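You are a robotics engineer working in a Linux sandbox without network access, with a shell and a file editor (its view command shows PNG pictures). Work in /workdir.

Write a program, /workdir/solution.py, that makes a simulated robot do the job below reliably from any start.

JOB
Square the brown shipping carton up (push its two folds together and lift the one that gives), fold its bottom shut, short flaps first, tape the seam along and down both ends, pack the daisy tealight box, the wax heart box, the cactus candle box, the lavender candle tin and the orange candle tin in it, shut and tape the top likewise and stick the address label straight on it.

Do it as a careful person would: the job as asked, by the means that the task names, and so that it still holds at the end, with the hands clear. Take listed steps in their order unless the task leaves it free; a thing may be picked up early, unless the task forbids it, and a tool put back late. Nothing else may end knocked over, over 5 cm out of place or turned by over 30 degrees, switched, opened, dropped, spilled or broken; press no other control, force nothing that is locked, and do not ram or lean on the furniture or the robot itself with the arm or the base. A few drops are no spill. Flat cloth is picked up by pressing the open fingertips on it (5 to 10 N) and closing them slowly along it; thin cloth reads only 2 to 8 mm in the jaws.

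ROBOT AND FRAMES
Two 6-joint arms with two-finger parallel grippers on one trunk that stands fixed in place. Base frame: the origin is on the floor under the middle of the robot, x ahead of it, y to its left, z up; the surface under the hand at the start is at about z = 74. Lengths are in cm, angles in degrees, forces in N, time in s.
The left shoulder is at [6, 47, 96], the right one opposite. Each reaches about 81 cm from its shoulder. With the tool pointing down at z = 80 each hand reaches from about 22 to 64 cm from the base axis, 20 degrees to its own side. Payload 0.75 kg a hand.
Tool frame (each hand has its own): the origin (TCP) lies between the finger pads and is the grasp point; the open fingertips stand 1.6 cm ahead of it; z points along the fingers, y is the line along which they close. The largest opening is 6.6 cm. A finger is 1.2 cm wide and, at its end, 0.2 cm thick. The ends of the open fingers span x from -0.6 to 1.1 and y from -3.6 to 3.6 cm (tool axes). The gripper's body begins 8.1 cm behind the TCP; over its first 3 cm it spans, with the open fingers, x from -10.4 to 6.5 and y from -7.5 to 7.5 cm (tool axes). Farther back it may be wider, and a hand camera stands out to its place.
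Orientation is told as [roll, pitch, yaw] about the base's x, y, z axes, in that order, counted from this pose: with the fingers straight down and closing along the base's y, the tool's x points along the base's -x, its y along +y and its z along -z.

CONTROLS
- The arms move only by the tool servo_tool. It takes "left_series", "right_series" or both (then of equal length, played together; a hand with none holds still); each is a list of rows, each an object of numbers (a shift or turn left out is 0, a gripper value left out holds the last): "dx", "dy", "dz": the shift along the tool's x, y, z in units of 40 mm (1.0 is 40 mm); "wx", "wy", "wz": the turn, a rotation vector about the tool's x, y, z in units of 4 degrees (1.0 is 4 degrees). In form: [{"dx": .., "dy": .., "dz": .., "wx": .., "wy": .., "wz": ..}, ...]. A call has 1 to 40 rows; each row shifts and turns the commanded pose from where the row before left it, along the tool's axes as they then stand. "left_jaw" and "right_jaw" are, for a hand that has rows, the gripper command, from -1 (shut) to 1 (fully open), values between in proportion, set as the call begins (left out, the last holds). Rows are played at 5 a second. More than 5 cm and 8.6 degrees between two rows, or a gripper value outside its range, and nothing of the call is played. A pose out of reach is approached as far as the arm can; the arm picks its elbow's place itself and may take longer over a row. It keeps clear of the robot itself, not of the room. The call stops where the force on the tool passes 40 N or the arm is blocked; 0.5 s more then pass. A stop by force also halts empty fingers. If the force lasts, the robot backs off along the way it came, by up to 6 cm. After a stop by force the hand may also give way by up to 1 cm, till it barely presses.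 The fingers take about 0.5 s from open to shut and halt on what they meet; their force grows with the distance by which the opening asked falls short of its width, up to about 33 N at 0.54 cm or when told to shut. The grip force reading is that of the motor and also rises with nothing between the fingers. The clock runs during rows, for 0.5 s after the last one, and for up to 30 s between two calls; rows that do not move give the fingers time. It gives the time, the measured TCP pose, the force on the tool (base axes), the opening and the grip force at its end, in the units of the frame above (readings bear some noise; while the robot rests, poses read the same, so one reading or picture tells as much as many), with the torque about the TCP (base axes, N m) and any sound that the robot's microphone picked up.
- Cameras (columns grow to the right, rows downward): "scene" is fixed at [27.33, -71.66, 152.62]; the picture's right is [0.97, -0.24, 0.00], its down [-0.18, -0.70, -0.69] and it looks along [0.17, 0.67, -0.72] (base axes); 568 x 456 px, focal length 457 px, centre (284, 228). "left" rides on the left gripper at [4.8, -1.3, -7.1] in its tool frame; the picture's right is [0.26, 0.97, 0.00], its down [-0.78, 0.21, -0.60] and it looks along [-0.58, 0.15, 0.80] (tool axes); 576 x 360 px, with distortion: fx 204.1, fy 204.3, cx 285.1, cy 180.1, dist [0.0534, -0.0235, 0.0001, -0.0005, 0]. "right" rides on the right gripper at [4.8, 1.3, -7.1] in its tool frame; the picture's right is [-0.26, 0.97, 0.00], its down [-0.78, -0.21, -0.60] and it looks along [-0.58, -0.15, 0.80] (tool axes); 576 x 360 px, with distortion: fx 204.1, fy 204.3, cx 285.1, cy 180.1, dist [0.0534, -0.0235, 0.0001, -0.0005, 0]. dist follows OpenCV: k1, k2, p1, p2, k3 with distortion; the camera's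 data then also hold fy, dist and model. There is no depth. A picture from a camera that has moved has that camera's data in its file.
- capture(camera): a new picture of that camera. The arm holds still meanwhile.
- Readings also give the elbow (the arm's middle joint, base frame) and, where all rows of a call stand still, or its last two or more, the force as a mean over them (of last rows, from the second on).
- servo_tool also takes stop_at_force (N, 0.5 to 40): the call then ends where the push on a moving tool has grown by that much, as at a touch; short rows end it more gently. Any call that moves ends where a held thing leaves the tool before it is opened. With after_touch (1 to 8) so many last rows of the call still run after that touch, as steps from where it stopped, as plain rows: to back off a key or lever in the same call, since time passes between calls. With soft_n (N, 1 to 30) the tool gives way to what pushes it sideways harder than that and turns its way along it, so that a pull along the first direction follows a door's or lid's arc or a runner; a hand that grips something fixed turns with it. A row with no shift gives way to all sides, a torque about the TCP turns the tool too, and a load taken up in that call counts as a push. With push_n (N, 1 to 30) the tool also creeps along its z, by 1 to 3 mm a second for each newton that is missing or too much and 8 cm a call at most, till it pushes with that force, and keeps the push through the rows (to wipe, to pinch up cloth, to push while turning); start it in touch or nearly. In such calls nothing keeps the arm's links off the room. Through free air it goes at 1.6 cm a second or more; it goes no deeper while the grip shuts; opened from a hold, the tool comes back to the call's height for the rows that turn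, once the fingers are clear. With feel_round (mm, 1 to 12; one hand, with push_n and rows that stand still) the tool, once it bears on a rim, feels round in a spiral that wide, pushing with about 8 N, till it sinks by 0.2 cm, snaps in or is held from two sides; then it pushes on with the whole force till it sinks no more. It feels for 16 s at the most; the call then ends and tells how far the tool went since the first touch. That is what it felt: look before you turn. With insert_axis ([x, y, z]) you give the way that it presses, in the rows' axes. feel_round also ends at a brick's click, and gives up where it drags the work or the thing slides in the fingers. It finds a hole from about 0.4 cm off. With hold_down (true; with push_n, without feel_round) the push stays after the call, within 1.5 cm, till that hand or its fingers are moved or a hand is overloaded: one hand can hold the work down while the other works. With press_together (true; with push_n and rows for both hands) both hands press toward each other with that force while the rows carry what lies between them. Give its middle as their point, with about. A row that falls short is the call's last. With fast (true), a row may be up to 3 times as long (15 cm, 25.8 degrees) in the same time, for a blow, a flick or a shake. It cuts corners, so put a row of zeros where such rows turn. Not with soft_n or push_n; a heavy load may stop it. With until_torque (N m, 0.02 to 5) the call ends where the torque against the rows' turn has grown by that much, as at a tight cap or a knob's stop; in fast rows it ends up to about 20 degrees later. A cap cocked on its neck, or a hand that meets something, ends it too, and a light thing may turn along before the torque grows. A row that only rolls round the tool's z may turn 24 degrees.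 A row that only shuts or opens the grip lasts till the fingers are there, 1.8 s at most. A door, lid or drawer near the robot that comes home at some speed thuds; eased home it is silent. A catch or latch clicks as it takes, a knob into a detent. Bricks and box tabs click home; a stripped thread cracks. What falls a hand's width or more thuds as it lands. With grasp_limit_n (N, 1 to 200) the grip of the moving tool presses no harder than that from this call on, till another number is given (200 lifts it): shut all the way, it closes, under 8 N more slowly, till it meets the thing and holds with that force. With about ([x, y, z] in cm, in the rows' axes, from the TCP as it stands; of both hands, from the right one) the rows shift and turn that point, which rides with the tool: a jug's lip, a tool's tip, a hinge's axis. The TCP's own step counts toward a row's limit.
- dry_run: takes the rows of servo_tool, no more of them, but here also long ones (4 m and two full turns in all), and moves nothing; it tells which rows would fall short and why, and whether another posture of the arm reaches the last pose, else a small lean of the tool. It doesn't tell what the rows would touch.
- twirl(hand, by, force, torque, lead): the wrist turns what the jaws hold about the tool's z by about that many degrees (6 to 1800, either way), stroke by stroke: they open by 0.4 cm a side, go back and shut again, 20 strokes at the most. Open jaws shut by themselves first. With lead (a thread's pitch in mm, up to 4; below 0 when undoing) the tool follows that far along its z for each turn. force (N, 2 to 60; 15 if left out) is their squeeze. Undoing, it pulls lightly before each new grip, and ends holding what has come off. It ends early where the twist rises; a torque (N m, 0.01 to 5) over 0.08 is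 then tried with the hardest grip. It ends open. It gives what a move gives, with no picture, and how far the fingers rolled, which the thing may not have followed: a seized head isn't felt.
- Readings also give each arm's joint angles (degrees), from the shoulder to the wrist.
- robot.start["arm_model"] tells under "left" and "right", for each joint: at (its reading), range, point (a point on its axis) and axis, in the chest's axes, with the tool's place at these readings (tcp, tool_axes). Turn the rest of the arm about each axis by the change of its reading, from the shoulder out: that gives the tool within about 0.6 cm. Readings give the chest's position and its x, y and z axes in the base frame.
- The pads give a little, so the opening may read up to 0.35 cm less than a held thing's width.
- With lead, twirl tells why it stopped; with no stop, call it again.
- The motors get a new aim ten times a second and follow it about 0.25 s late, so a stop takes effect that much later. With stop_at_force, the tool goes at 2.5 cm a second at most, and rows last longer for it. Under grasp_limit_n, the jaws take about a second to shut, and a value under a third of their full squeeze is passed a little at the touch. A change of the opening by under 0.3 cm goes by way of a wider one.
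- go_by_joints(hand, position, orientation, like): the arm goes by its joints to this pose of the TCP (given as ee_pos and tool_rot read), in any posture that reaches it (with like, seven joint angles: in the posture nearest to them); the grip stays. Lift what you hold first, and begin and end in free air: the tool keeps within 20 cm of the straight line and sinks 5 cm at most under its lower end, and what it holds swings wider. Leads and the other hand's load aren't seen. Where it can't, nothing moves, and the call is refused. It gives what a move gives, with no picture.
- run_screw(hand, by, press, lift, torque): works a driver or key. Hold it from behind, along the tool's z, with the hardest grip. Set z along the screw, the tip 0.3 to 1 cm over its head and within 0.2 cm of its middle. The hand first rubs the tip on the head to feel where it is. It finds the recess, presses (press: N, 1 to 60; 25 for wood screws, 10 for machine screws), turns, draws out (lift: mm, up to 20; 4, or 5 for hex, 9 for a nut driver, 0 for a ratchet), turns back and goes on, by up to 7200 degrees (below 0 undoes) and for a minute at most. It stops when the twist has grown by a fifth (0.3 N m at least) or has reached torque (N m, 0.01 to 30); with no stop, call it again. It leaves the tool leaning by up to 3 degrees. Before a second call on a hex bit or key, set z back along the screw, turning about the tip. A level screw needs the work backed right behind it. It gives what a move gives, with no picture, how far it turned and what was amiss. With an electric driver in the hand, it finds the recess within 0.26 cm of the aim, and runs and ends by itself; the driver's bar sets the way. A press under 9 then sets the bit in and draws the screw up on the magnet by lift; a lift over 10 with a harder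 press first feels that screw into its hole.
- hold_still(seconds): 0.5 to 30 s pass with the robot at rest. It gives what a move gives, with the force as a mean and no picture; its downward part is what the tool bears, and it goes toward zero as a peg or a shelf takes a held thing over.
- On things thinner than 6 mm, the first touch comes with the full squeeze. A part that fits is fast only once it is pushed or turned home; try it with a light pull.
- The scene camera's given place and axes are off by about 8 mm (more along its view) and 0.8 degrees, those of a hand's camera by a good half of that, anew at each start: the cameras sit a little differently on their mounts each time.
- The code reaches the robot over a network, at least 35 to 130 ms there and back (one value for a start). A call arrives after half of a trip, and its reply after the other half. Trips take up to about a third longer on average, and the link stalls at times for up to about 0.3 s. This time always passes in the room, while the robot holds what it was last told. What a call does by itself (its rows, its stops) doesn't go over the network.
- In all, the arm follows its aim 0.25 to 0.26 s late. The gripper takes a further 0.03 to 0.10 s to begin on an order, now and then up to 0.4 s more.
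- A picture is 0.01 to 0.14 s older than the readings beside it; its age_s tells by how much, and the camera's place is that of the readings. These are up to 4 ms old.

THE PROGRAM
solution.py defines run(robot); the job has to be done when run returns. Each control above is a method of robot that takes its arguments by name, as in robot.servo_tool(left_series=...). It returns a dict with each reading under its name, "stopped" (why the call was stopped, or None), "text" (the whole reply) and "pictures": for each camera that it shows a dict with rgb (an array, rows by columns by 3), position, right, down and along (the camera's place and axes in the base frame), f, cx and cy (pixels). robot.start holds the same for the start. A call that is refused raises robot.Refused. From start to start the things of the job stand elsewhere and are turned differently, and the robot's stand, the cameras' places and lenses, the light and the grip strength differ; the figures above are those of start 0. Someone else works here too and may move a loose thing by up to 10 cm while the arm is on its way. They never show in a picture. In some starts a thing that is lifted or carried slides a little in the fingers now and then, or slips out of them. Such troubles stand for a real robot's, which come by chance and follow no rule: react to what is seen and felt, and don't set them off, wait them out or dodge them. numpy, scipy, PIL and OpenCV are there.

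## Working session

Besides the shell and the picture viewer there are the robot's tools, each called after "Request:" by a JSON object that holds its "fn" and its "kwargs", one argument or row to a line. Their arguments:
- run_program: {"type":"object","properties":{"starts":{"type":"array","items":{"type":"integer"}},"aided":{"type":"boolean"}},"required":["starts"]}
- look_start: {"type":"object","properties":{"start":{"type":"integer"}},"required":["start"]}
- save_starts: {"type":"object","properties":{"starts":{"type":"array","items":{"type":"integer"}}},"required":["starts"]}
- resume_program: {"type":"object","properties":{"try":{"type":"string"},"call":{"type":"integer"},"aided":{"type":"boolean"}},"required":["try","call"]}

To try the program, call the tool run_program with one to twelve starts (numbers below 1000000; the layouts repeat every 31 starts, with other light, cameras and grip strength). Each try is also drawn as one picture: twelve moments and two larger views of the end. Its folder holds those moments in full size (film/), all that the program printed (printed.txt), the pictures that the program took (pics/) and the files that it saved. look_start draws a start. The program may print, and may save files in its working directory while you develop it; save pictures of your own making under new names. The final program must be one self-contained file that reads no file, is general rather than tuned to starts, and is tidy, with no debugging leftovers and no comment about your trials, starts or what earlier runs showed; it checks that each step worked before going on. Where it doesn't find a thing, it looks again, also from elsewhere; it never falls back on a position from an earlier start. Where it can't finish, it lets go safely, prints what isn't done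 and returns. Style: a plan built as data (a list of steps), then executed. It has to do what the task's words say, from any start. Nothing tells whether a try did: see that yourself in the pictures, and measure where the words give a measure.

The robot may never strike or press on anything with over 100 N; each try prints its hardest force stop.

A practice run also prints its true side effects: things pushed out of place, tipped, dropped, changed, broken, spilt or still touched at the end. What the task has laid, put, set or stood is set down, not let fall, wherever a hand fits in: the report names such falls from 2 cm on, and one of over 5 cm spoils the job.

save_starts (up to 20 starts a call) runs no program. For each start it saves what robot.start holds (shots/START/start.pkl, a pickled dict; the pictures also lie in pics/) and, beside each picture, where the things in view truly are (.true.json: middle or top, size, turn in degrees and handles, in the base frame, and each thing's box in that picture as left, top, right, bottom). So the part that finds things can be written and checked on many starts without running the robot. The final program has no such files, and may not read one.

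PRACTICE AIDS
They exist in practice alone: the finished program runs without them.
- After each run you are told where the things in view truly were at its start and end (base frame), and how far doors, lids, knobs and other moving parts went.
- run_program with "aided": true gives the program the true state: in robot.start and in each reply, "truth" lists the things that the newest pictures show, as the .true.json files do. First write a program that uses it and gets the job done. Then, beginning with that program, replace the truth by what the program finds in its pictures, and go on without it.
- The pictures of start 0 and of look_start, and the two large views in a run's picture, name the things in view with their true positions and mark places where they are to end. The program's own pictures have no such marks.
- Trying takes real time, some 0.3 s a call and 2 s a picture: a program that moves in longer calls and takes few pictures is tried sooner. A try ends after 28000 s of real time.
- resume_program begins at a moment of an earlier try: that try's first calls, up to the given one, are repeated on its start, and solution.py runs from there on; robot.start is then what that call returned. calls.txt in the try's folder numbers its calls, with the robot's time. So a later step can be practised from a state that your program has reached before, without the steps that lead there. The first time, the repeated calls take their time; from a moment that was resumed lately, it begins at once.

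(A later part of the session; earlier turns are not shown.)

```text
truly, at the start (base frame, cm): brown shipping carton middle [40.8, -13.6, 74.2], turned -86.0 degrees; daisy tealight box middle [46.2, 21.8, 75.2], turned -91.0 degrees; brown shipping carton inside top [36.3, -13.9, 82.8], turned -86.0 degrees; wax heart box middle [34.6, 19.2, 75.3], turned 26.0 degrees; cactus candle box middle [34.1, 8.0, 76.0], turned -143.0 degrees; lavender candle tin middle [48.3, 7.9, 75.9], turned -92.0 degrees; orange candle tin middle [56.1, 24.3, 75.9], turned 119.0 degrees; address label middle [57.7, 12.3, 81.5], turned -94.0 degrees; brown shipping carton left bottom flap middle [31.6, -10.7, 74.9], turned to 0.0 degrees (shut 90.0, open 0.0); brown shipping carton front bottom flap middle [31.4, -14.2, 74.2], turned to 0.0 degrees (shut 90.0, open 0.0); brown shipping carton left wall middle [40.6, -10.1, 74.9], turned to 2.0 degrees (shut 90.0, open 0.0); brown shipping carton back bottom flap middle [32.6, -31.2, 75.2], turned to 0.0 degrees (shut 90.0, open 0.0); brown shipping carton left top flap middle [49.5, -9.5, 74.9], turned to 0.0 degrees (shut 90.0, open 0.0); brown shipping carton front top flap middle [50.1, -13.0, 74.2], turned to 0.0 degrees (shut 90.0, open 0.0); brown shipping carton back wall middle [41.9, -30.5, 75.2], turned to 178.0 degrees (shut 90.0, open 0.0); brown shipping carton right bottom flap middle [33.2, -34.7, 74.5], turned to -0.0 degrees (shut 90.0, open 0.0)
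truly, at the end (base frame, cm): brown shipping carton middle [47.0, -11.9, 79.2], turned -49.0 degrees; address label middle [36.4, -18.8, 84.5], turned -138.0 degrees; brown shipping carton back top flap middle [37.2, -20.6, 84.3], turned to 90.2 degrees (shut 90.0, open 0.0); brown shipping carton left top flap middle [35.3, -11.8, 83.9], turned to 90.0 degrees (shut 90.0, open 0.0); brown shipping carton back wall middle [34.0, -23.4, 79.2], turned to 90.1 degrees (shut 90.0, open 0.0); brown shipping carton left wall middle [32.4, -8.6, 79.2], turned to 89.9 degrees (shut 90.0, open 0.0); brown shipping carton front top flap middle [43.8, -14.8, 84.3], turned to 90.2 degrees (shut 90.0, open 0.0); brown shipping carton right top flap middle [45.7, -23.6, 83.9], turned to 90.0 degrees (shut 90.0, open 0.0)
truly, parts that move: brown shipping carton left bottom flap turns from 90 (shut) to 0 (open) degrees: 0 at the start, 0 to 152 on the way, 89.8 at the end; brown shipping carton front bottom flap turns from 90 (shut) to 0 (open) degrees: 0 at the start, 0 to 90.6 on the way, 90.1 at the end; brown shipping carton left wall turns from 90 (shut) to 0 (open) degrees: 2 at the start, 2 to 135 on the way, 89.9 at the end; brown shipping carton back bottom flap turns from 90 (shut) to 0 (open) degrees: 0 at the start, 0 to 90.6 on the way, 90 at the end; brown shipping carton left top flap turns from 90 (shut) to 0 (open) degrees: 0 at the start, 0 to 141.1 on the way, 90 at the end; brown shipping carton front top flap turns from 90 (shut) to 0 (open) degrees: 0 at the start, -85.1 to 90.3 on the way, 90.2 at the end; brown shipping carton back wall turns from 90 (shut) to 0 (open) degrees: 178 at the start, 45 to 178 on the way, 90.1 at the end; brown shipping carton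 right bottom flap turns from 90 (shut) to 0 (open) degrees: -0 at the start, -0 to 155.4 on the way, 89.8 at the end

start 131: the program ran to its end; ended at 1524 s after 740 calls; force stops 0; side effects: none; picture: runs/097_start131/film.png
truly, at the start (base frame, cm): brown shipping carton middle [45.7, -11.8, 74.2], turned -80.0 degrees; daisy tealight box middle [44.6, 24.4, 75.2], turned 152.0 degrees; brown shipping carton inside top [41.3, -12.7, 82.8], turned -80.0 degrees; wax heart box middle [60.4, 26.6, 75.3], turned 18.0 degrees; cactus candle box middle [34.3, 10.5, 76.0], turned 175.0 degrees; lavender candle tin middle [46.0, 8.7, 75.9], turned -10.0 degrees; orange candle tin middle [32.1, 21.5, 75.9], turned -123.0 degrees; address label middle [59.7, 12.9, 81.5], turned -77.0 degrees; brown shipping carton left bottom flap middle [36.2, -10.0, 74.9], turned to 0.0 degrees (shut 90.0, open 0.0); brown shipping carton front bottom flap middle [36.5, -13.5, 74.2], turned to 0.0 degrees (shut 90.0, open 0.0); brown shipping carton left wall middle [45.1, -8.4, 74.9], turned to 2.0 degrees (shut 90.0, open 0.0); brown shipping carton back bottom flap middle [39.6, -30.3, 75.2], turned to 0.0 degrees (shut 90.0, open 0.0); brown shipping carton left top flap middle [53.9, -6.8, 74.9], turned to 0.0 degrees (shut 90.0, open 0.0); brown shipping carton back wall middle [48.8, -28.6, 75.2], turned to 178.0 degrees (shut 90.0, open 0.0); brown shipping carton front top flap middle [54.9, -10.2, 74.2], turned to 0.0 degrees (shut 90.0, open 0.0); brown shipping carton right bottom flap middle [40.6, -33.6, 74.5], turned to -0.0 degrees (shut 90.0, open 0.0)
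truly, at the end (base frame, cm): brown shipping carton middle [46.7, -11.7, 79.2], turned -49.0 degrees; address label middle [36.0, -18.6, 84.5], turned -139.0 degrees; brown shipping carton back top flap middle [36.9, -20.3, 84.3], turned to 90.2 degrees (shut 90.0, open 0.0); brown shipping carton left top flap middle [35.0, -11.6, 83.9], turned to 90.0 degrees (shut 90.0, open 0.0); brown shipping carton back wall middle [33.6, -23.2, 79.2], turned to 90.0 degrees (shut 90.0, open 0.0); brown shipping carton front top flap middle [43.5, -14.6, 84.3], turned to 90.2 degrees (shut 90.0, open 0.0); brown shipping carton left wall middle [32.1, -8.3, 79.2], turned to 90.0 degrees (shut 90.0, open 0.0); brown shipping carton right top flap middle [45.4, -23.4, 83.9], turned to 90.0 degrees (shut 90.0, open 0.0); brown shipping carton right wall middle [48.2, -26.6, 79.2], turned to 90.0 degrees (shut 90.0, open 0.0)
truly, parts that move: brown shipping carton left bottom flap turns from 90 (shut) to 0 (open) degrees: 0 at the start, 0 to 142.4 on the way, 89.7 at the end; brown shipping carton front bottom flap turns from 90 (shut) to 0 (open) degrees: 0 at the start, 0 to 90.5 on the way, 90.1 at the end; brown shipping carton left wall turns from 90 (shut) to 0 (open) degrees: 2 at the start, 2 to 135 on the way, 90 at the end; brown shipping carton back bottom flap turns from 90 (shut) to 0 (open) degrees: 0 at the start, 0 to 90.4 on the way, 90 at the end; brown shipping carton left top flap turns from 90 (shut) to 0 (open) degrees: 0 at the start, 0 to 141.2 on the way, 90 at the end; brown shipping carton back wall turns from 90 (shut) to 0 (open) degrees: 178 at the start, 45 to 178 on the way, 90 at the end; brown shipping carton front top flap turns from 90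 (shut) to 0 (open) degrees: 0 at the start, -84.1 to 90.3 on the way, 90.2 at the end; brown shipping carton right bottom flap turns from 90 (shut) to 0 (open) degrees: -0 at the start, -0 to 154.1 on the way, 89.7 at the end

start 132: the program ran to its end; ended at 1416 s after 713 calls; force stops 0; side effects: none; picture: runs/097_start132/film.png
truly, at the start (base frame, cm): daisy tealight box middle [43.0, 19.6, 75.2], turned -132.0 degrees; brown shipping carton inside top [33.6, -11.0, 82.8], turned -91.0 degrees; wax heart box middle [33.2, 24.3, 75.3], turned -93.0 degrees; cactus candle box middle [37.4, 7.6, 76.0], turned -27.0 degrees; lavender candle tin middle [45.5, 7.5, 75.9], turned -91.0 degrees; orange candle tin middle [58.1, 24.0, 75.9], turned 156.0 degrees; address label middle [58.8, 10.9, 81.5], turned -98.0 degrees; brown shipping carton left bottom flap middle [29.1, -7.5, 74.9], turned to 0.0 degrees (shut 90.0, open 0.0); brown shipping carton front bottom flap middle [28.7, -11.0, 74.2], turned to 0.0 degrees (shut 90.0, open 0.0); brown shipping carton left wall middle [38.1, -7.6, 74.9], turned to 2.0 degrees (shut 90.0, open 0.0); brown shipping carton back bottom flap middle [28.5, -28.0, 75.2], turned to 0.0 degrees (shut 90.0, open 0.0); brown shipping carton left top flap middle [47.1, -7.7, 74.9], turned to 0.0 degrees (shut 90.0, open 0.0); brown shipping carton back wall middle [37.9, -28.1, 75.2], turned to 178.0 degrees (shut 90.0, open 0.0); brown shipping carton front top flap middle [47.5, -11.2, 74.2], turned to 0.0 degrees (shut 90.0, open 0.0); brown shipping carton back top flap middle [47.3, -28.2, 75.2], turned to 0.0 degrees (shut 90.0, open 0.0)
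truly, at the end (base frame, cm): brown shipping carton middle [46.0, -11.5, 79.2], turned -49.0 degrees; address label middle [35.4, -18.3, 84.5], turned -138.0 degrees; brown shipping carton right top flap middle [44.7, -23.2, 83.9], turned to 90.0 degrees (shut 90.0, open 0.0); brown shipping carton back top flap middle [36.2, -20.2, 84.3], turned to 90.3 degrees (shut 90.0, open 0.0); red tape gun middle [49.6, -53.2, 76.9], turned 11.0 degrees; brown shipping carton right wall middle [47.5, -26.4, 79.2], turned to 89.7 degrees (shut 90.0, open 0.0); brown shipping carton back wall middle [33.0, -23.0, 79.2], turned to 90.3 degrees (shut 90.0, open 0.0); brown shipping carton front top flap middle [42.7, -14.3, 84.3], turned to 90.2 degrees (shut 90.0, open 0.0); brown shipping carton left top flap middle [34.3, -11.4, 83.9], turned to 90.0 degrees (shut 90.0, open 0.0)
truly, parts that move: brown shipping carton left bottom flap turns from 90 (shut) to 0 (open) degrees: 0 at the start, 0 to 152.1 on the way, 89.7 at the end; brown shipping carton front bottom flap turns from 90 (shut) to 0 (open) degrees: 0 at the start, 0 to 90.5 on the way, 90 at the end; brown shipping carton left wall turns from 90 (shut) to 0 (open) degrees: 2 at the start, 2 to 135 on the way, 89.7 at the end; brown shipping carton back bottom flap turns from 90 (shut) to 0 (open) degrees: 0 at the start, 0 to 90.4 on the way, 90 at the end; brown shipping carton left top flap turns from 90 (shut) to 0 (open) degrees: 0 at the start, 0 to 141.4 on the way, 90 at the end; brown shipping carton back wall turns from 90 (shut) to 0 (open) degrees: 178 at the start, 45 to 178 on the way, 90.3 at the end; brown shipping carton front top flap turns from 90 (shut) to 0 (open) degrees: 0 at the start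, -86.2 to 90.3 on the way, 90.2 at the end; brown shipping carton back top flap turns from 90 (shut) to 0 (open) degrees: 0 at the start, -89 to 90.3 on the way, 90.3 at the end

start 133: the program ran to its end; ended at 1309 s after 664 calls; force stops 0; side effects: none; picture: runs/097_start133/film.png
truly, at the start (base frame, cm): brown shipping carton middle [41.8, -23.6, 74.2], turned -74.0 degrees; daisy tealight box middle [39.7, 15.6, 75.2], turned 93.0 degrees; brown shipping carton inside top [37.5, -24.8, 82.8], turned -74.0 degrees; wax heart box middle [30.1, 13.8, 75.3], turned -80.0 degrees; cactus candle box middle [31.2, 2.4, 76.0], turned -76.0 degrees; lavender candle tin middle [45.0, 0.9, 75.9], turned -30.0 degrees; orange candle tin middle [56.1, 13.6, 75.9], turned -94.0 degrees; address label middle [56.6, 1.5, 81.5], turned -91.0 degrees; brown shipping carton left wall middle [40.8, -20.2, 74.9], turned to 2.0 degrees (shut 90.0, open 0.0); brown shipping carton left bottom flap middle [32.2, -22.7, 74.9], turned to 0.0 degrees (shut 90.0, open 0.0); brown shipping carton front bottom flap middle [32.8, -26.2, 74.2], turned to 0.0 degrees (shut 90.0, open 0.0); brown shipping carton left top flap middle [49.4, -17.6, 74.9], turned to 0.0 degrees (shut 90.0, open 0.0); brown shipping carton front top flap middle [50.8, -20.9, 74.2], turned to 0.0 degrees (shut 90.0, open 0.0); label feeder middle [59.2, 1.5, 77.7], turned -91.0 degrees; brown shipping carton back wall middle [46.6, -39.9, 75.2], turned to 178.0 degrees (shut 90.0, open 0.0); brown shipping carton back bottom flap middle [37.6, -42.5, 75.2], turned to 0.0 degrees (shut 90.0, open 0.0)
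truly, at the end (base frame, cm): brown shipping carton middle [46.4, -11.3, 79.2], turned -49.0 degrees; address label middle [35.7, -18.2, 84.5], turned -138.0 degrees; brown shipping carton right top flap middle [45.0, -23.0, 83.9], turned to 90.0 degrees (shut 90.0, open 0.0); brown shipping carton back top flap middle [36.6, -20.0, 84.3], turned to 90.3 degrees (shut 90.0, open 0.0); brown shipping carton right wall middle [47.9, -26.3, 79.2], turned to 89.6 degrees (shut 90.0, open 0.0); brown shipping carton back wall middle [33.3, -22.8, 79.2], turned to 90.4 degrees (shut 90.0, open 0.0); brown shipping carton front top flap middle [43.1, -14.2, 84.3], turned to 90.2 degrees (shut 90.0, open 0.0); red tape gun middle [55.9, -61.1, 76.9], turned 2.0 degrees; brown shipping carton left top flap middle [34.7, -11.1, 83.9], turned to 90.0 degrees (shut 90.0, open 0.0)
truly, parts that move: brown shipping carton left wall turns from 90 (shut) to 0 (open) degrees: 2 at the start, 2 to 135 on the way, 89.6 at the end; brown shipping carton left bottom flap turns from 90 (shut) to 0 (open) degrees: 0 at the start, -0.2 to 147.6 on the way, 89.7 at the end; brown shipping carton front bottom flap turns from 90 (shut) to 0 (open) degrees: 0 at the start, 0 to 90.3 on the way, 90 at the end; brown shipping carton left top flap turns from 90 (shut) to 0 (open) degrees: 0 at the start, 0 to 141.6 on the way, 90 at the end; brown shipping carton front top flap turns from 90 (shut) to 0 (open) degrees: 0 at the start, -85.6 to 90.3 on the way, 90.2 at the end; brown shipping carton back wall turns from 90 (shut) to 0 (open) degrees: 178 at the start, 45 to 178 on the way, 90.4 at the end; brown shipping carton back bottom flap turns from 90 (shut) to 0 (open) degrees: 0 at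 the start, 0 to 90.3 on the way, 90 at the end; brown shipping carton back top flap turns from 90 (shut) to 0 (open) degrees: 0 at the start, -90.4 to 90.3 on the way, 90.3 at the end

start 134: the program ran to its end; ended at 1314 s after 659 calls; force stops 0; side effects: none; picture: runs/097_start134/film.png
truly, at the start (base frame, cm): daisy tealight box middle [45.3, 27.0, 75.2], turned -87.0 degrees; brown shipping carton inside top [45.3, -3.5, 82.8], turned -90.0 degrees; wax heart box middle [37.3, 30.6, 75.3], turned -7.0 degrees; cactus candle box middle [32.7, 14.9, 76.0], turned -177.0 degrees; lavender candle tin middle [47.9, 13.5, 75.9], turned 88.0 degrees; orange candle tin middle [59.6, 30.8, 75.9], turned 119.0 degrees; address label middle [60.8, 18.0, 81.5], turned -90.0 degrees; brown shipping carton front bottom flap middle [40.4, -3.5, 74.2], turned to 0.0 degrees (shut 90.0, open 0.0); brown shipping carton left bottom flap middle [40.8, 0.0, 74.9], turned to 0.0 degrees (shut 90.0, open 0.0); brown shipping carton back bottom flap middle [40.4, -20.5, 75.2], turned to 0.0 degrees (shut 90.0, open 0.0); brown shipping carton right bottom flap middle [40.8, -24.0, 74.5], turned to -0.0 degrees (shut 90.0, open 0.0); brown shipping carton left wall middle [49.8, 0.0, 74.9], turned to 2.0 degrees (shut 90.0, open 0.0); brown shipping carton back wall middle [49.8, -20.5, 75.2], turned to 178.0 degrees (shut 90.0, open 0.0); brown shipping carton right wall middle [49.8, -24.0, 74.5], turned to 2.0 degrees (shut 90.0, open 0.0); label feeder middle [63.4, 18.0, 77.7], turned -90.0 degrees
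truly, at the end (base frame, cm): brown shipping carton middle [47.4, -10.7, 79.2], turned -48.0 degrees; address label middle [36.6, -17.8, 84.5], turned -139.0 degrees; brown shipping carton back top flap middle [37.6, -19.4, 84.3], turned to 90.2 degrees (shut 90.0, open 0.0); brown shipping carton left top flap middle [35.7, -10.6, 83.9], turned to 90.0 degrees (shut 90.0, open 0.0); brown shipping carton back wall middle [34.4, -22.3, 79.2], turned to 90.2 degrees (shut 90.0, open 0.0); brown shipping carton front top flap middle [44.1, -13.6, 84.3], turned to 90.2 degrees (shut 90.0, open 0.0); brown shipping carton left wall middle [32.8, -7.4, 79.2], turned to 89.8 degrees (shut 90.0, open 0.0); brown shipping carton right top flap middle [46.1, -22.4, 83.9], turned to 90.0 degrees (shut 90.0, open 0.0); brown shipping carton right wall middle [49.0, -25.6, 79.2], turned to 89.8 degrees (shut 90.0, open 0.0)
truly, parts that move: brown shipping carton front bottom flap turns from 90 (shut) to 0 (open) degrees: 0 at the start, 0 to 90.5 on the way, 90 at the end; brown shipping carton left bottom flap turns from 90 (shut) to 0 (open) degrees: 0 at the start, 0 to 152.3 on the way, 89.8 at the end; brown shipping carton back bottom flap turns from 90 (shut) to 0 (open) degrees: 0 at the start, 0 to 90.4 on the way, 90 at the end; brown shipping carton right bottom flap turns from 90 (shut) to 0 (open) degrees: -0 at the start, -0 to 154.7 on the way, 89.8 at the end; brown shipping carton left wall turns from 90 (shut) to 0 (open) degrees: 2 at the start, 2 to 135 on the way, 89.8 at the end; brown shipping carton back wall turns from 90 (shut) to 0 (open) degrees: 178 at the start, 45 to 178 on the way, 90.2 at the end; brown shipping carton right wall turns from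 90 (shut) to 0 (open) degrees: 2 at the start, 2 to 135 on the way, 89.8 at the end; brown shipping carton left top flap turns from 90 (shut) to 0 (open) degrees: 0 at the start, 0 to 141.4 on the way, 90 at the end

start 135: the program ran to its end; ended at 1354 s after 682 calls; force stops 0; side effects: none; picture: runs/097_start135/film.png
truly, at the start (base frame, cm): brown shipping carton middle [41.7, -11.5, 74.2], turned -84.0 degrees; daisy tealight box middle [42.2, 21.9, 75.2], turned -75.0 degrees; brown shipping carton inside top [37.3, -12.0, 82.8], turned -84.0 degrees; wax heart box middle [33.7, 25.1, 75.3], turned -82.0 degrees; cactus candle box middle [31.8, 11.5, 76.0], turned -38.0 degrees; lavender candle tin middle [46.2, 9.4, 75.9], turned -85.0 degrees; orange candle tin middle [59.5, 24.9, 75.9], turned 122.0 degrees; address label middle [57.1, 12.1, 81.5], turned -80.0 degrees; brown shipping carton left bottom flap middle [32.4, -8.9, 74.9], turned to 0.0 degrees (shut 90.0, open 0.0); brown shipping carton front bottom flap middle [32.4, -12.4, 74.2], turned to 0.0 degrees (shut 90.0, open 0.0); brown shipping carton left wall middle [41.4, -8.0, 74.9], turned to 2.0 degrees (shut 90.0, open 0.0); label feeder middle [59.7, 12.6, 77.7], turned -80.0 degrees; brown shipping carton back bottom flap middle [34.0, -29.3, 75.2], turned to 0.0 degrees (shut 90.0, open 0.0); brown shipping carton left top flap middle [50.3, -7.2, 74.9], turned to 0.0 degrees (shut 90.0, open 0.0); brown shipping carton back wall middle [43.4, -28.4, 75.2], turned to 178.0 degrees (shut 90.0, open 0.0); brown shipping carton front top flap middle [51.1, -10.6, 74.2], turned to 0.0 degrees (shut 90.0, open 0.0)
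truly, at the end (base frame, cm): brown shipping carton middle [46.1, -11.4, 79.2], turned -48.0 degrees; address label middle [35.4, -18.6, 84.5], turned -138.0 degrees; brown shipping carton back top flap middle [36.4, -20.2, 84.3], turned to 90.2 degrees (shut 90.0, open 0.0); brown shipping carton left top flap middle [34.4, -11.4, 83.9], turned to 90.0 degrees (shut 90.0, open 0.0); brown shipping carton back wall middle [33.2, -23.0, 79.2], turned to 90.2 degrees (shut 90.0, open 0.0); brown shipping carton right top flap middle [44.9, -23.1, 83.9], turned to 90.0 degrees (shut 90.0, open 0.0); brown shipping carton front top flap middle [42.9, -14.3, 84.3], turned to 90.2 degrees (shut 90.0, open 0.0); brown shipping carton left wall middle [31.5, -8.2, 79.2], turned to 89.8 degrees (shut 90.0, open 0.0); brown shipping carton right wall middle [47.7, -26.3, 79.2], turned to 89.8 degrees (shut 90.0, open 0.0)
truly, parts that move: brown shipping carton left bottom flap turns from 90 (shut) to 0 (open) degrees: 0 at the start, 0 to 150.4 on the way, 89.7 at the end; brown shipping carton front bottom flap turns from 90 (shut) to 0 (open) degrees: 0 at the start, 0 to 90.4 on the way, 90 at the end; brown shipping carton left wall turns from 90 (shut) to 0 (open) degrees: 2 at the start, 2 to 135 on the way, 89.8 at the end; brown shipping carton back bottom flap turns from 90 (shut) to 0 (open) degrees: 0 at the start, 0 to 90.4 on the way, 90 at the end; brown shipping carton left top flap turns from 90 (shut) to 0 (open) degrees: 0 at the start, 0 to 141.3 on the way, 90 at the end; brown shipping carton back wall turns from 90 (shut) to 0 (open) degrees: 178 at the start, 45 to 178 on the way, 90.2 at the end; brown shipping carton front top flap turns from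 90 (shut) to 0 (open) degrees: 0 at the start, -84.3 to 90.3 on the way, 90.2 at the end; brown shipping carton right bottom flap turns from 90 (shut) to 0 (open) degrees: -0 at the start, -0 to 148.4 on the way, 89.8 at the end

start 136: the program ran to its end; ended at 1395 s after 708 calls; force stops 0; side effects: none; picture: runs/097_start136/film.png
truly, at the start (base frame, cm): brown shipping carton middle [44.7, -9.6, 74.2], turned -105.0 degrees; daisy tealight box middle [43.0, 14.9, 75.2], turned -172.0 degrees; brown shipping carton inside top [40.4, -8.4, 82.8], turned -105.0 degrees; wax heart box middle [32.3, 22.8, 75.3], turned -4.0 degrees; cactus candle box middle [32.9, 12.4, 76.0], turned -24.0 degrees; lavender candle tin middle [59.4, 24.7, 75.9], turned 23.0 degrees; orange candle tin middle [49.1, 26.1, 75.9], turned 106.0 degrees; address label middle [57.3, 11.5, 81.5], turned -84.0 degrees; brown shipping carton front bottom flap middle [35.7, -7.1, 74.2], turned to 0.0 degrees (shut 90.0, open 0.0); brown shipping carton left bottom flap middle [37.0, -3.8, 74.9], turned to 0.0 degrees (shut 90.0, open 0.0); brown shipping carton back bottom flap middle [31.2, -23.5, 75.2], turned to 0.0 degrees (shut 90.0, open 0.0); brown shipping carton left wall middle [45.7, -6.2, 74.9], turned to 2.0 degrees (shut 90.0, open 0.0); brown shipping carton back wall middle [40.3, -26.0, 75.2], turned to 178.0 degrees (shut 90.0, open 0.0); brown shipping carton front top flap middle [53.8, -12.0, 74.2], turned to 0.0 degrees (shut 90.0, open 0.0); brown shipping carton left top flap middle [54.3, -8.5, 74.9], turned to 0.0 degrees (shut 90.0, open 0.0); brown shipping carton back top flap middle [49.3, -28.4, 75.2], turned to 0.0 degrees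 (shut 90.0, open 0.0)
truly, at the end (base frame, cm): brown shipping carton middle [47.6, -11.1, 79.2], turned -50.0 degrees; address label middle [36.6, -18.0, 84.5], turned -141.0 degrees; brown shipping carton right top flap middle [45.9, -22.8, 83.9], turned to 90.0 degrees (shut 90.0, open 0.0); red tape gun middle [49.5, -53.1, 76.9], turned -26.0 degrees; brown shipping carton back top flap middle [37.6, -19.6, 84.3], turned to 90.3 degrees (shut 90.0, open 0.0); brown shipping carton right wall middle [48.7, -26.1, 79.2], turned to 89.5 degrees (shut 90.0, open 0.0); brown shipping carton back wall middle [34.3, -22.4, 79.2], turned to 90.5 degrees (shut 90.0, open 0.0); brown shipping carton front top flap middle [44.2, -13.9, 84.3], turned to 90.2 degrees (shut 90.0, open 0.0)
truly, parts that move: brown shipping carton front bottom flap turns from 90 (shut) to 0 (open) degrees: 0 at the start, -1.5 to 90.4 on the way, 90 at the end; brown shipping carton left bottom flap turns from 90 (shut) to 0 (open) degrees: 0 at the start, 0 to 150.6 on the way, 89.7 at the end; brown shipping carton back bottom flap turns from 90 (shut) to 0 (open) degrees: 0 at the start, -1.4 to 90.3 on the way, 90 at the end; brown shipping carton left wall turns from 90 (shut) to 0 (open) degrees: 2 at the start, 2 to 135 on the way, 89.5 at the end; brown shipping carton back wall turns from 90 (shut) to 0 (open) degrees: 178 at the start, 45 to 178 on the way, 90.5 at the end; brown shipping carton front top flap turns from 90 (shut) to 0 (open) degrees: 0 at the start, -88.1 to 90.3 on the way, 90.2 at the end; brown shipping carton left top flap turns from 90 (shut) to 0 (open) degrees: 0 at the start, 0 to 141.5 on the way, 90 at the end; brown shipping carton back top flap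 turns from 90 (shut) to 0 (open) degrees: 0 at the start, -89.8 to 90.3 on the way, 90.3 at the end

start 137: the program ran to its end; ended at 1410 s after 733 calls; force stops 0; side effects: none; picture: runs/097_start137/film.png
truly, at the start (base frame, cm): brown shipping carton middle [49.4, -13.3, 74.2], turned -97.0 degrees; daisy tealight box middle [48.7, 23.9, 75.2], turned 166.0 degrees; brown shipping carton inside top [45.0, -12.7, 82.8], turned -97.0 degrees; wax heart box middle [30.3, 23.2, 75.3], turned -76.0 degrees; cactus candle box middle [40.4, 5.3, 76.0], turned 30.0 degrees; lavender candle tin middle [41.5, 14.6, 75.9], turned -126.0 degrees; orange candle tin middle [61.2, 24.4, 75.9], turned -178.0 degrees; address label middle [55.6, 11.6, 81.5], turned -120.0 degrees; brown shipping carton front bottom flap middle [40.1, -12.1, 74.2], turned to 0.0 degrees (shut 90.0, open 0.0); brown shipping carton left bottom flap middle [41.0, -8.7, 74.9], turned to 0.0 degrees (shut 90.0, open 0.0); brown shipping carton back bottom flap middle [37.9, -28.9, 75.2], turned to 0.0 degrees (shut 90.0, open 0.0); brown shipping carton left wall middle [49.9, -9.8, 74.9], turned to 2.0 degrees (shut 90.0, open 0.0); brown shipping carton back wall middle [47.2, -30.1, 75.2], turned to 178.0 degrees (shut 90.0, open 0.0); brown shipping carton front top flap middle [58.7, -14.5, 74.2], turned to 0.0 degrees (shut 90.0, open 0.0); brown shipping carton left top flap middle [58.8, -11.0, 74.9], turned to 0.0 degrees (shut 90.0, open 0.0); brown shipping carton back top flap middle [56.5, -31.4, 75.2], turned to 0.0 degrees (shut 90.0, open 0.0)
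truly, at the end (base frame, cm): brown shipping carton middle [47.5, -10.8, 79.2], turned -48.0 degrees; address label middle [36.9, -17.8, 84.5], turned -138.0 degrees; brown shipping carton left wall middle [32.9, -7.5, 79.2], turned to 89.6 degrees (shut 90.0, open 0.0); brown shipping carton left top flap middle [35.8, -10.7, 83.9], turned to 90.0 degrees (shut 90.0, open 0.0); brown shipping carton back top flap middle [37.8, -19.6, 84.3], turned to 90.3 degrees (shut 90.0, open 0.0); brown shipping carton front top flap middle [44.2, -13.7, 84.3], turned to 90.2 degrees (shut 90.0, open 0.0); brown shipping carton back wall middle [34.6, -22.4, 79.2], turned to 90.4 degrees (shut 90.0, open 0.0); brown shipping carton right top flap middle [46.2, -22.5, 83.9], turned to 90.0 degrees (shut 90.0, open 0.0); red tape gun middle [54.1, -51.4, 76.9], turned 12.0 degrees; label feeder middle [57.8, 10.3, 77.7], turned -120.0 degrees; brown shipping carton right wall middle [49.1, -25.8, 79.2], turned to 89.6 degrees (shut 90.0, open 0.0)
truly, parts that move: brown shipping carton front bottom flap turns from 90 (shut) to 0 (open) degrees: 0 at the start, -0.4 to 90.4 on the way, 90 at the end; brown shipping carton left bottom flap turns from 90 (shut) to 0 (open) degrees: 0 at the start, 0 to 151 on the way, 89.7 at the end; brown shipping carton back bottom flap turns from 90 (shut) to 0 (open) degrees: 0 at the start, -0.4 to 90.4 on the way, 90 at the end; brown shipping carton left wall turns from 90 (shut) to 0 (open) degrees: 2 at the start, 2 to 135 on the way, 89.6 at the end; brown shipping carton back wall turns from 90 (shut) to 0 (open) degrees: 178 at the start, 45 to 178 on the way, 90.4 at the end; brown shipping carton front top flap turns from 90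 (shut) to 0 (open) degrees: 0 at the start, -86.9 to 90.3 on the way, 90.2 at the end; brown shipping carton left top flap turns from 90 (shut) to 0 (open) degrees: 0 at the start, 0 to 141.6 on the way, 90 at the end; brown shipping carton back top flap turns from 90 (shut) to 0 (open) degrees: 0 at the start, -90.6 to 90.3 on the way, 90.3 at the end

start 138: the program ran to its end; ended at 1356 s after 657 calls; force stops 0; side effects: none; picture: runs/097_start138/film.png
truly, at the start (base frame, cm): brown shipping carton middle [49.8, -13.5, 74.2], turned -90.0 degrees; daisy tealight box middle [45.5, 15.8, 75.2], turned -99.0 degrees; brown shipping carton inside top [45.3, -13.5, 82.8], turned -90.0 degrees; wax heart box middle [35.3, 12.9, 75.3], turned -177.0 degrees; cactus candle box middle [36.2, 2.5, 76.0], turned 97.0 degrees; lavender candle tin middle [46.1, 6.7, 75.9], turned 81.0 degrees; orange candle tin middle [55.8, 20.7, 75.9], turned 57.0 degrees; address label middle [60.8, 8.0, 81.5], turned -90.0 degrees; brown shipping carton left bottom flap middle [40.8, -10.0, 74.9], turned to 0.0 degrees (shut 90.0, open 0.0); brown shipping carton front bottom flap middle [40.4, -13.5, 74.2], turned to 0.0 degrees (shut 90.0, open 0.0); brown shipping carton back bottom flap middle [40.4, -30.5, 75.2], turned to 0.0 degrees (shut 90.0, open 0.0); brown shipping carton left wall middle [49.8, -10.0, 74.9], turned to 2.0 degrees (shut 90.0, open 0.0); brown shipping carton back wall middle [49.8, -30.5, 75.2], turned to 178.0 degrees (shut 90.0, open 0.0)
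truly, at the end (base frame, cm): brown shipping carton middle [47.0, -10.1, 79.2], turned -49.0 degrees; address label middle [36.1, -16.8, 84.5], turned -139.0 degrees; brown shipping carton right top flap middle [45.6, -21.7, 83.9], turned to 90.0 degrees (shut 90.0, open 0.0); red tape gun middle [51.0, -55.8, 76.9], turned 9.0 degrees; brown shipping carton back top flap middle [37.2, -18.7, 84.3], turned to 90.3 degrees (shut 90.0, open 0.0); brown shipping carton right wall middle [48.4, -25.0, 79.2], turned to 89.6 degrees (shut 90.0, open 0.0); brown shipping carton back wall middle [33.9, -21.5, 79.2], turned to 90.4 degrees (shut 90.0, open 0.0); brown shipping carton front top flap middle [43.8, -12.9, 84.3], turned to 90.2 degrees (shut 90.0, open 0.0)
truly, parts that move: brown shipping carton left bottom flap turns from 90 (shut) to 0 (open) degrees: 0 at the start, -0.1 to 149.6 on the way, 89.8 at the end; brown shipping carton front bottom flap turns from 90 (shut) to 0 (open) degrees: 0 at the start, -1.5 to 90.4 on the way, 90 at the end; brown shipping carton back bottom flap turns from 90 (shut) to 0 (open) degrees: 0 at the start, -1.5 to 90.3 on the way, 90 at the end; brown shipping carton left wall turns from 90 (shut) to 0 (open) degrees: 2 at the start, 2 to 135 on the way, 89.6 at the end; brown shipping carton back wall turns from 90 (shut) to 0 (open) degrees: 178 at the start, 45 to 178 on the way, 90.4 at the end; brown shipping carton left top flap turns from 90 (shut) to 0 (open) degrees: 0 at the start, 0 to 141.6 on the way, 90 at the end; brown shipping carton front top flap turns from 90 (shut) to 0 (open) degrees: 0 at the start, -82.9 to 90.3 on the way, 90.2 at the end; brown shipping carton back top flap turns from 90 (shut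) to 0 (open) degrees: 0 at the start, -88.7 to 90.3 on the way, 90.3 at the end
```

```bash
cd /workdir && dev/tr 097 | grep -v "heard: \|^wall" | cut -c1-200; grep -h astray runs/097*/log.txt | tr -d '\n'
```

```text
#### runs/097_start127
FINISHED
#### runs/097_start128
FINISHED
#### runs/097_start129
  [298 t=626.5 step 13:] #310 !!TROUBLE the hand has missed the daisy tealight box pack/hand_over/shift_good/pick_up d=[0.3 -0.4 -0] dyaw=0 tilt 90 lW 90 B:91,?,?,? T:0,0,-48,-51
FINISHED
#### runs/097_start130
FINISHED
#### runs/097_start131
  [330 t=722.6 step 14:] #339 !!TROUBLE the wax heart box has been moved pack/hand_over/shift_good/pick_up/confirm d=[-0.5 0.1 -0] dyaw=0 tilt 90 lW 89 B:?,?,?,? T:0,0,-47,-51
  [404 t=858.4 step 15:] #409 !!TROUBLE the cactus candle box has been moved pack/hand_over/shift_good/pick_up/hover_over d=[-0.5 0.1 -0] dyaw=0 tilt 90 lW 89 B:90,?,?,? T:0,0,-47,-51
  [465 t=967.4 step 16:] #491 !!TROUBLE a move ended early: stopped in row 6 (right hand): the held thing left the tool; the commanded pose is now the measured one pack/pick_up/move/stroke/play d=[-0.
FINISHED
#### runs/097_start132
  [396 t=806.8 step 15:] #405 !!TROUBLE the cactus candle box has been moved pack/hand_over/shift_good/pick_up/confirm d=[0 1 -0] dyaw=-1 tilt 90 lW 88 rW 88 B:90,?,90,? T:0,0,?,-50
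FINISHED
#### runs/097_start133
FINISHED
#### runs/097_start134
FINISHED
#### runs/097_start135
  [316 t=665.7 step 14:] #323 !!TROUBLE the wax heart box has been moved pack/hand_over/shift_good/pick_up/confirm d=[-0.1 0.8 -0] dyaw=0 tilt 90 lW 89 rW 89 B:?,?,?,? T:0,0,-47,-50
FINISHED
#### runs/097_start136
  [130 t=299.3 step 8:] #141 !!TROUBLE a move ended early: stopped in row 3 (right hand): the held thing left the tool; the commanded pose is now the measured one tape_seam/take_gun/set_jaws/play d=[0
FINISHED
#### runs/097_start137
  [660 t=1318.2 step 26:] #675 !!TROUBLE the label does not lie straight on the top press_label d=[-0.2 -0.3 -0] dyaw=0 tilt 90 lW 90 rW 90 B:?,?,?,? T:90,90,90,90
  [660 t=1318.2 step 26:] #699 !!TROUBLE the label does not lie straight on the top press_label d=[-0.2 -0.3 -0] dyaw=1 tilt 90 lW 90 rW 90 B:?,?,?,? T:90,90,90,90
  [660 t=1318.2 step 26:] #723 !!TROUBLE the label does not lie straight on the top press_label d=[-0.3 -0.3 -0] dyaw=1 tilt 90 lW 90 rW 90 B:?,?,?,? T:90,90,90,90
FAILED press the address label on
#### runs/097_start138
FINISHED
   astray [0.4 0.2 0. ] 4   astray [0.4 0.1 0. ] 5   astray [ 0.7 -0.4  0. ] 0   astray [ 0.5 -0.4  0. ] 0   astray [ 0.5 -0.1  0. ] 1   astray [ 0.5 -0.2  0. ] 0   astray [ 0.4 -0.2  0. ] -1   astray [ 0.6 -0.3  0. ] -1   astray [ 0.3 -0.1  0. ] 0   astray [ 0.5 -0.4  0. ] -1   astray [ 0.4 -0.   0. ] 0   astray [ 0.4 -0.5  0. ] 0   astray [1.  0.6 0. ] 5   astray [0.4 0.6 0. ] 5   astray [0.6 0.2 0. ] 5   astray [0.8 0.3 0. ] 6   astray [ 0.6 -0.2  0. ] 0   astray [ 0.1 -0.5  0. ] 0   astray [ 0.7 -1.6  0. ] -15   astray [ 1.2 -1.5  0. ] -15   astray [0.3 0.2 0. ] 4   astray [0.5 0.3 0. ] 5   astray [ 0.7 -0.2  0. ] 0   astray [ 0.8 -0.3  0. ] -1
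```

```bash
cd /workdir && dev/sp 097_start137 660 676 | cut -c1-260 | head -70 && grep -n "def press_label" -A75 src/i_goods.py
```

```text
== mark 660 t=1318.2 cpu=59 next 26: press the address label on
 carton 0 [40.6 -16.6] 131 0 [90 90 90 90] 0.06 0.9
 find addres [33 -20.9] 129 [0.24 0.13 3.08] 0.2 1.0
 label None
#674 truly addres r 0 in tool [2.6 -3 23] in carton [1.5 3.6 5.3] yaw -89 tilt 0 w 6.6 lag [0 -0 0.4] 
#675 !!TROUBLE the label does not lie straight on the top press_label d=[-0.2 -0.3 -0] dyaw=-0 tilt 90 lW 90 rW 90 B:?,?,?,? T:90,90,90,90
 carton 0 [40.7 -16.6] 131 0 [90 90 89 90] 0.06 0.89
 find tape g [44.8 -55] 12 [0.07 0.06 0.51] 0.93 1.0
 carton 0 [40.6 -16.6] 131 0 [90 90 88 90] 0.05 0.9
 find addres [33.2 -20.8] 131 [0.29 0.14 3.42] 0.19 1.0
 label None
342:def press_label(job):
343-    """Press the label on all along, and see that it lies straight and wholly on the carton's top."""
344-    body, right = job.body, job.right
345-    body.travel(right, dab(job, 4.4, 2).pose, job.obstacles(), 4.5)
346-    for x in (4.4, 7.1, 9.8):
347-        body.move(right, dab(job, x, 1.5), dab(job, x), dab(job, x, force=8))
348-        body.move(right, dab(job, x, 2))
349-    body.anchor(right)
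350-    views, pose = job.survey_carton(), job.carton.pose
351-    seen = find_thing(views, replace(job.label, yaws=pose.yaw + np.arange(-18, 19, 6)), around(pose(0, 0, TOP), 6))
352-    log('   label', seen and (pose.local(seen.p), round(wrap(seen.yaw - pose.yaw, 180), 1)))
353-    dbg(job, ('good', job.label, job.right, 'truly', 0), False)
354-    on_top = seen and job.carton.surrounds(seen(core_of(job.label.bulk))).all()
355-    if not on_top or abs(wrap(seen.yaw - pose.yaw, 180)) > 5:
356-        raise Trouble("the label does not lie straight on the top")
357-
358-
```

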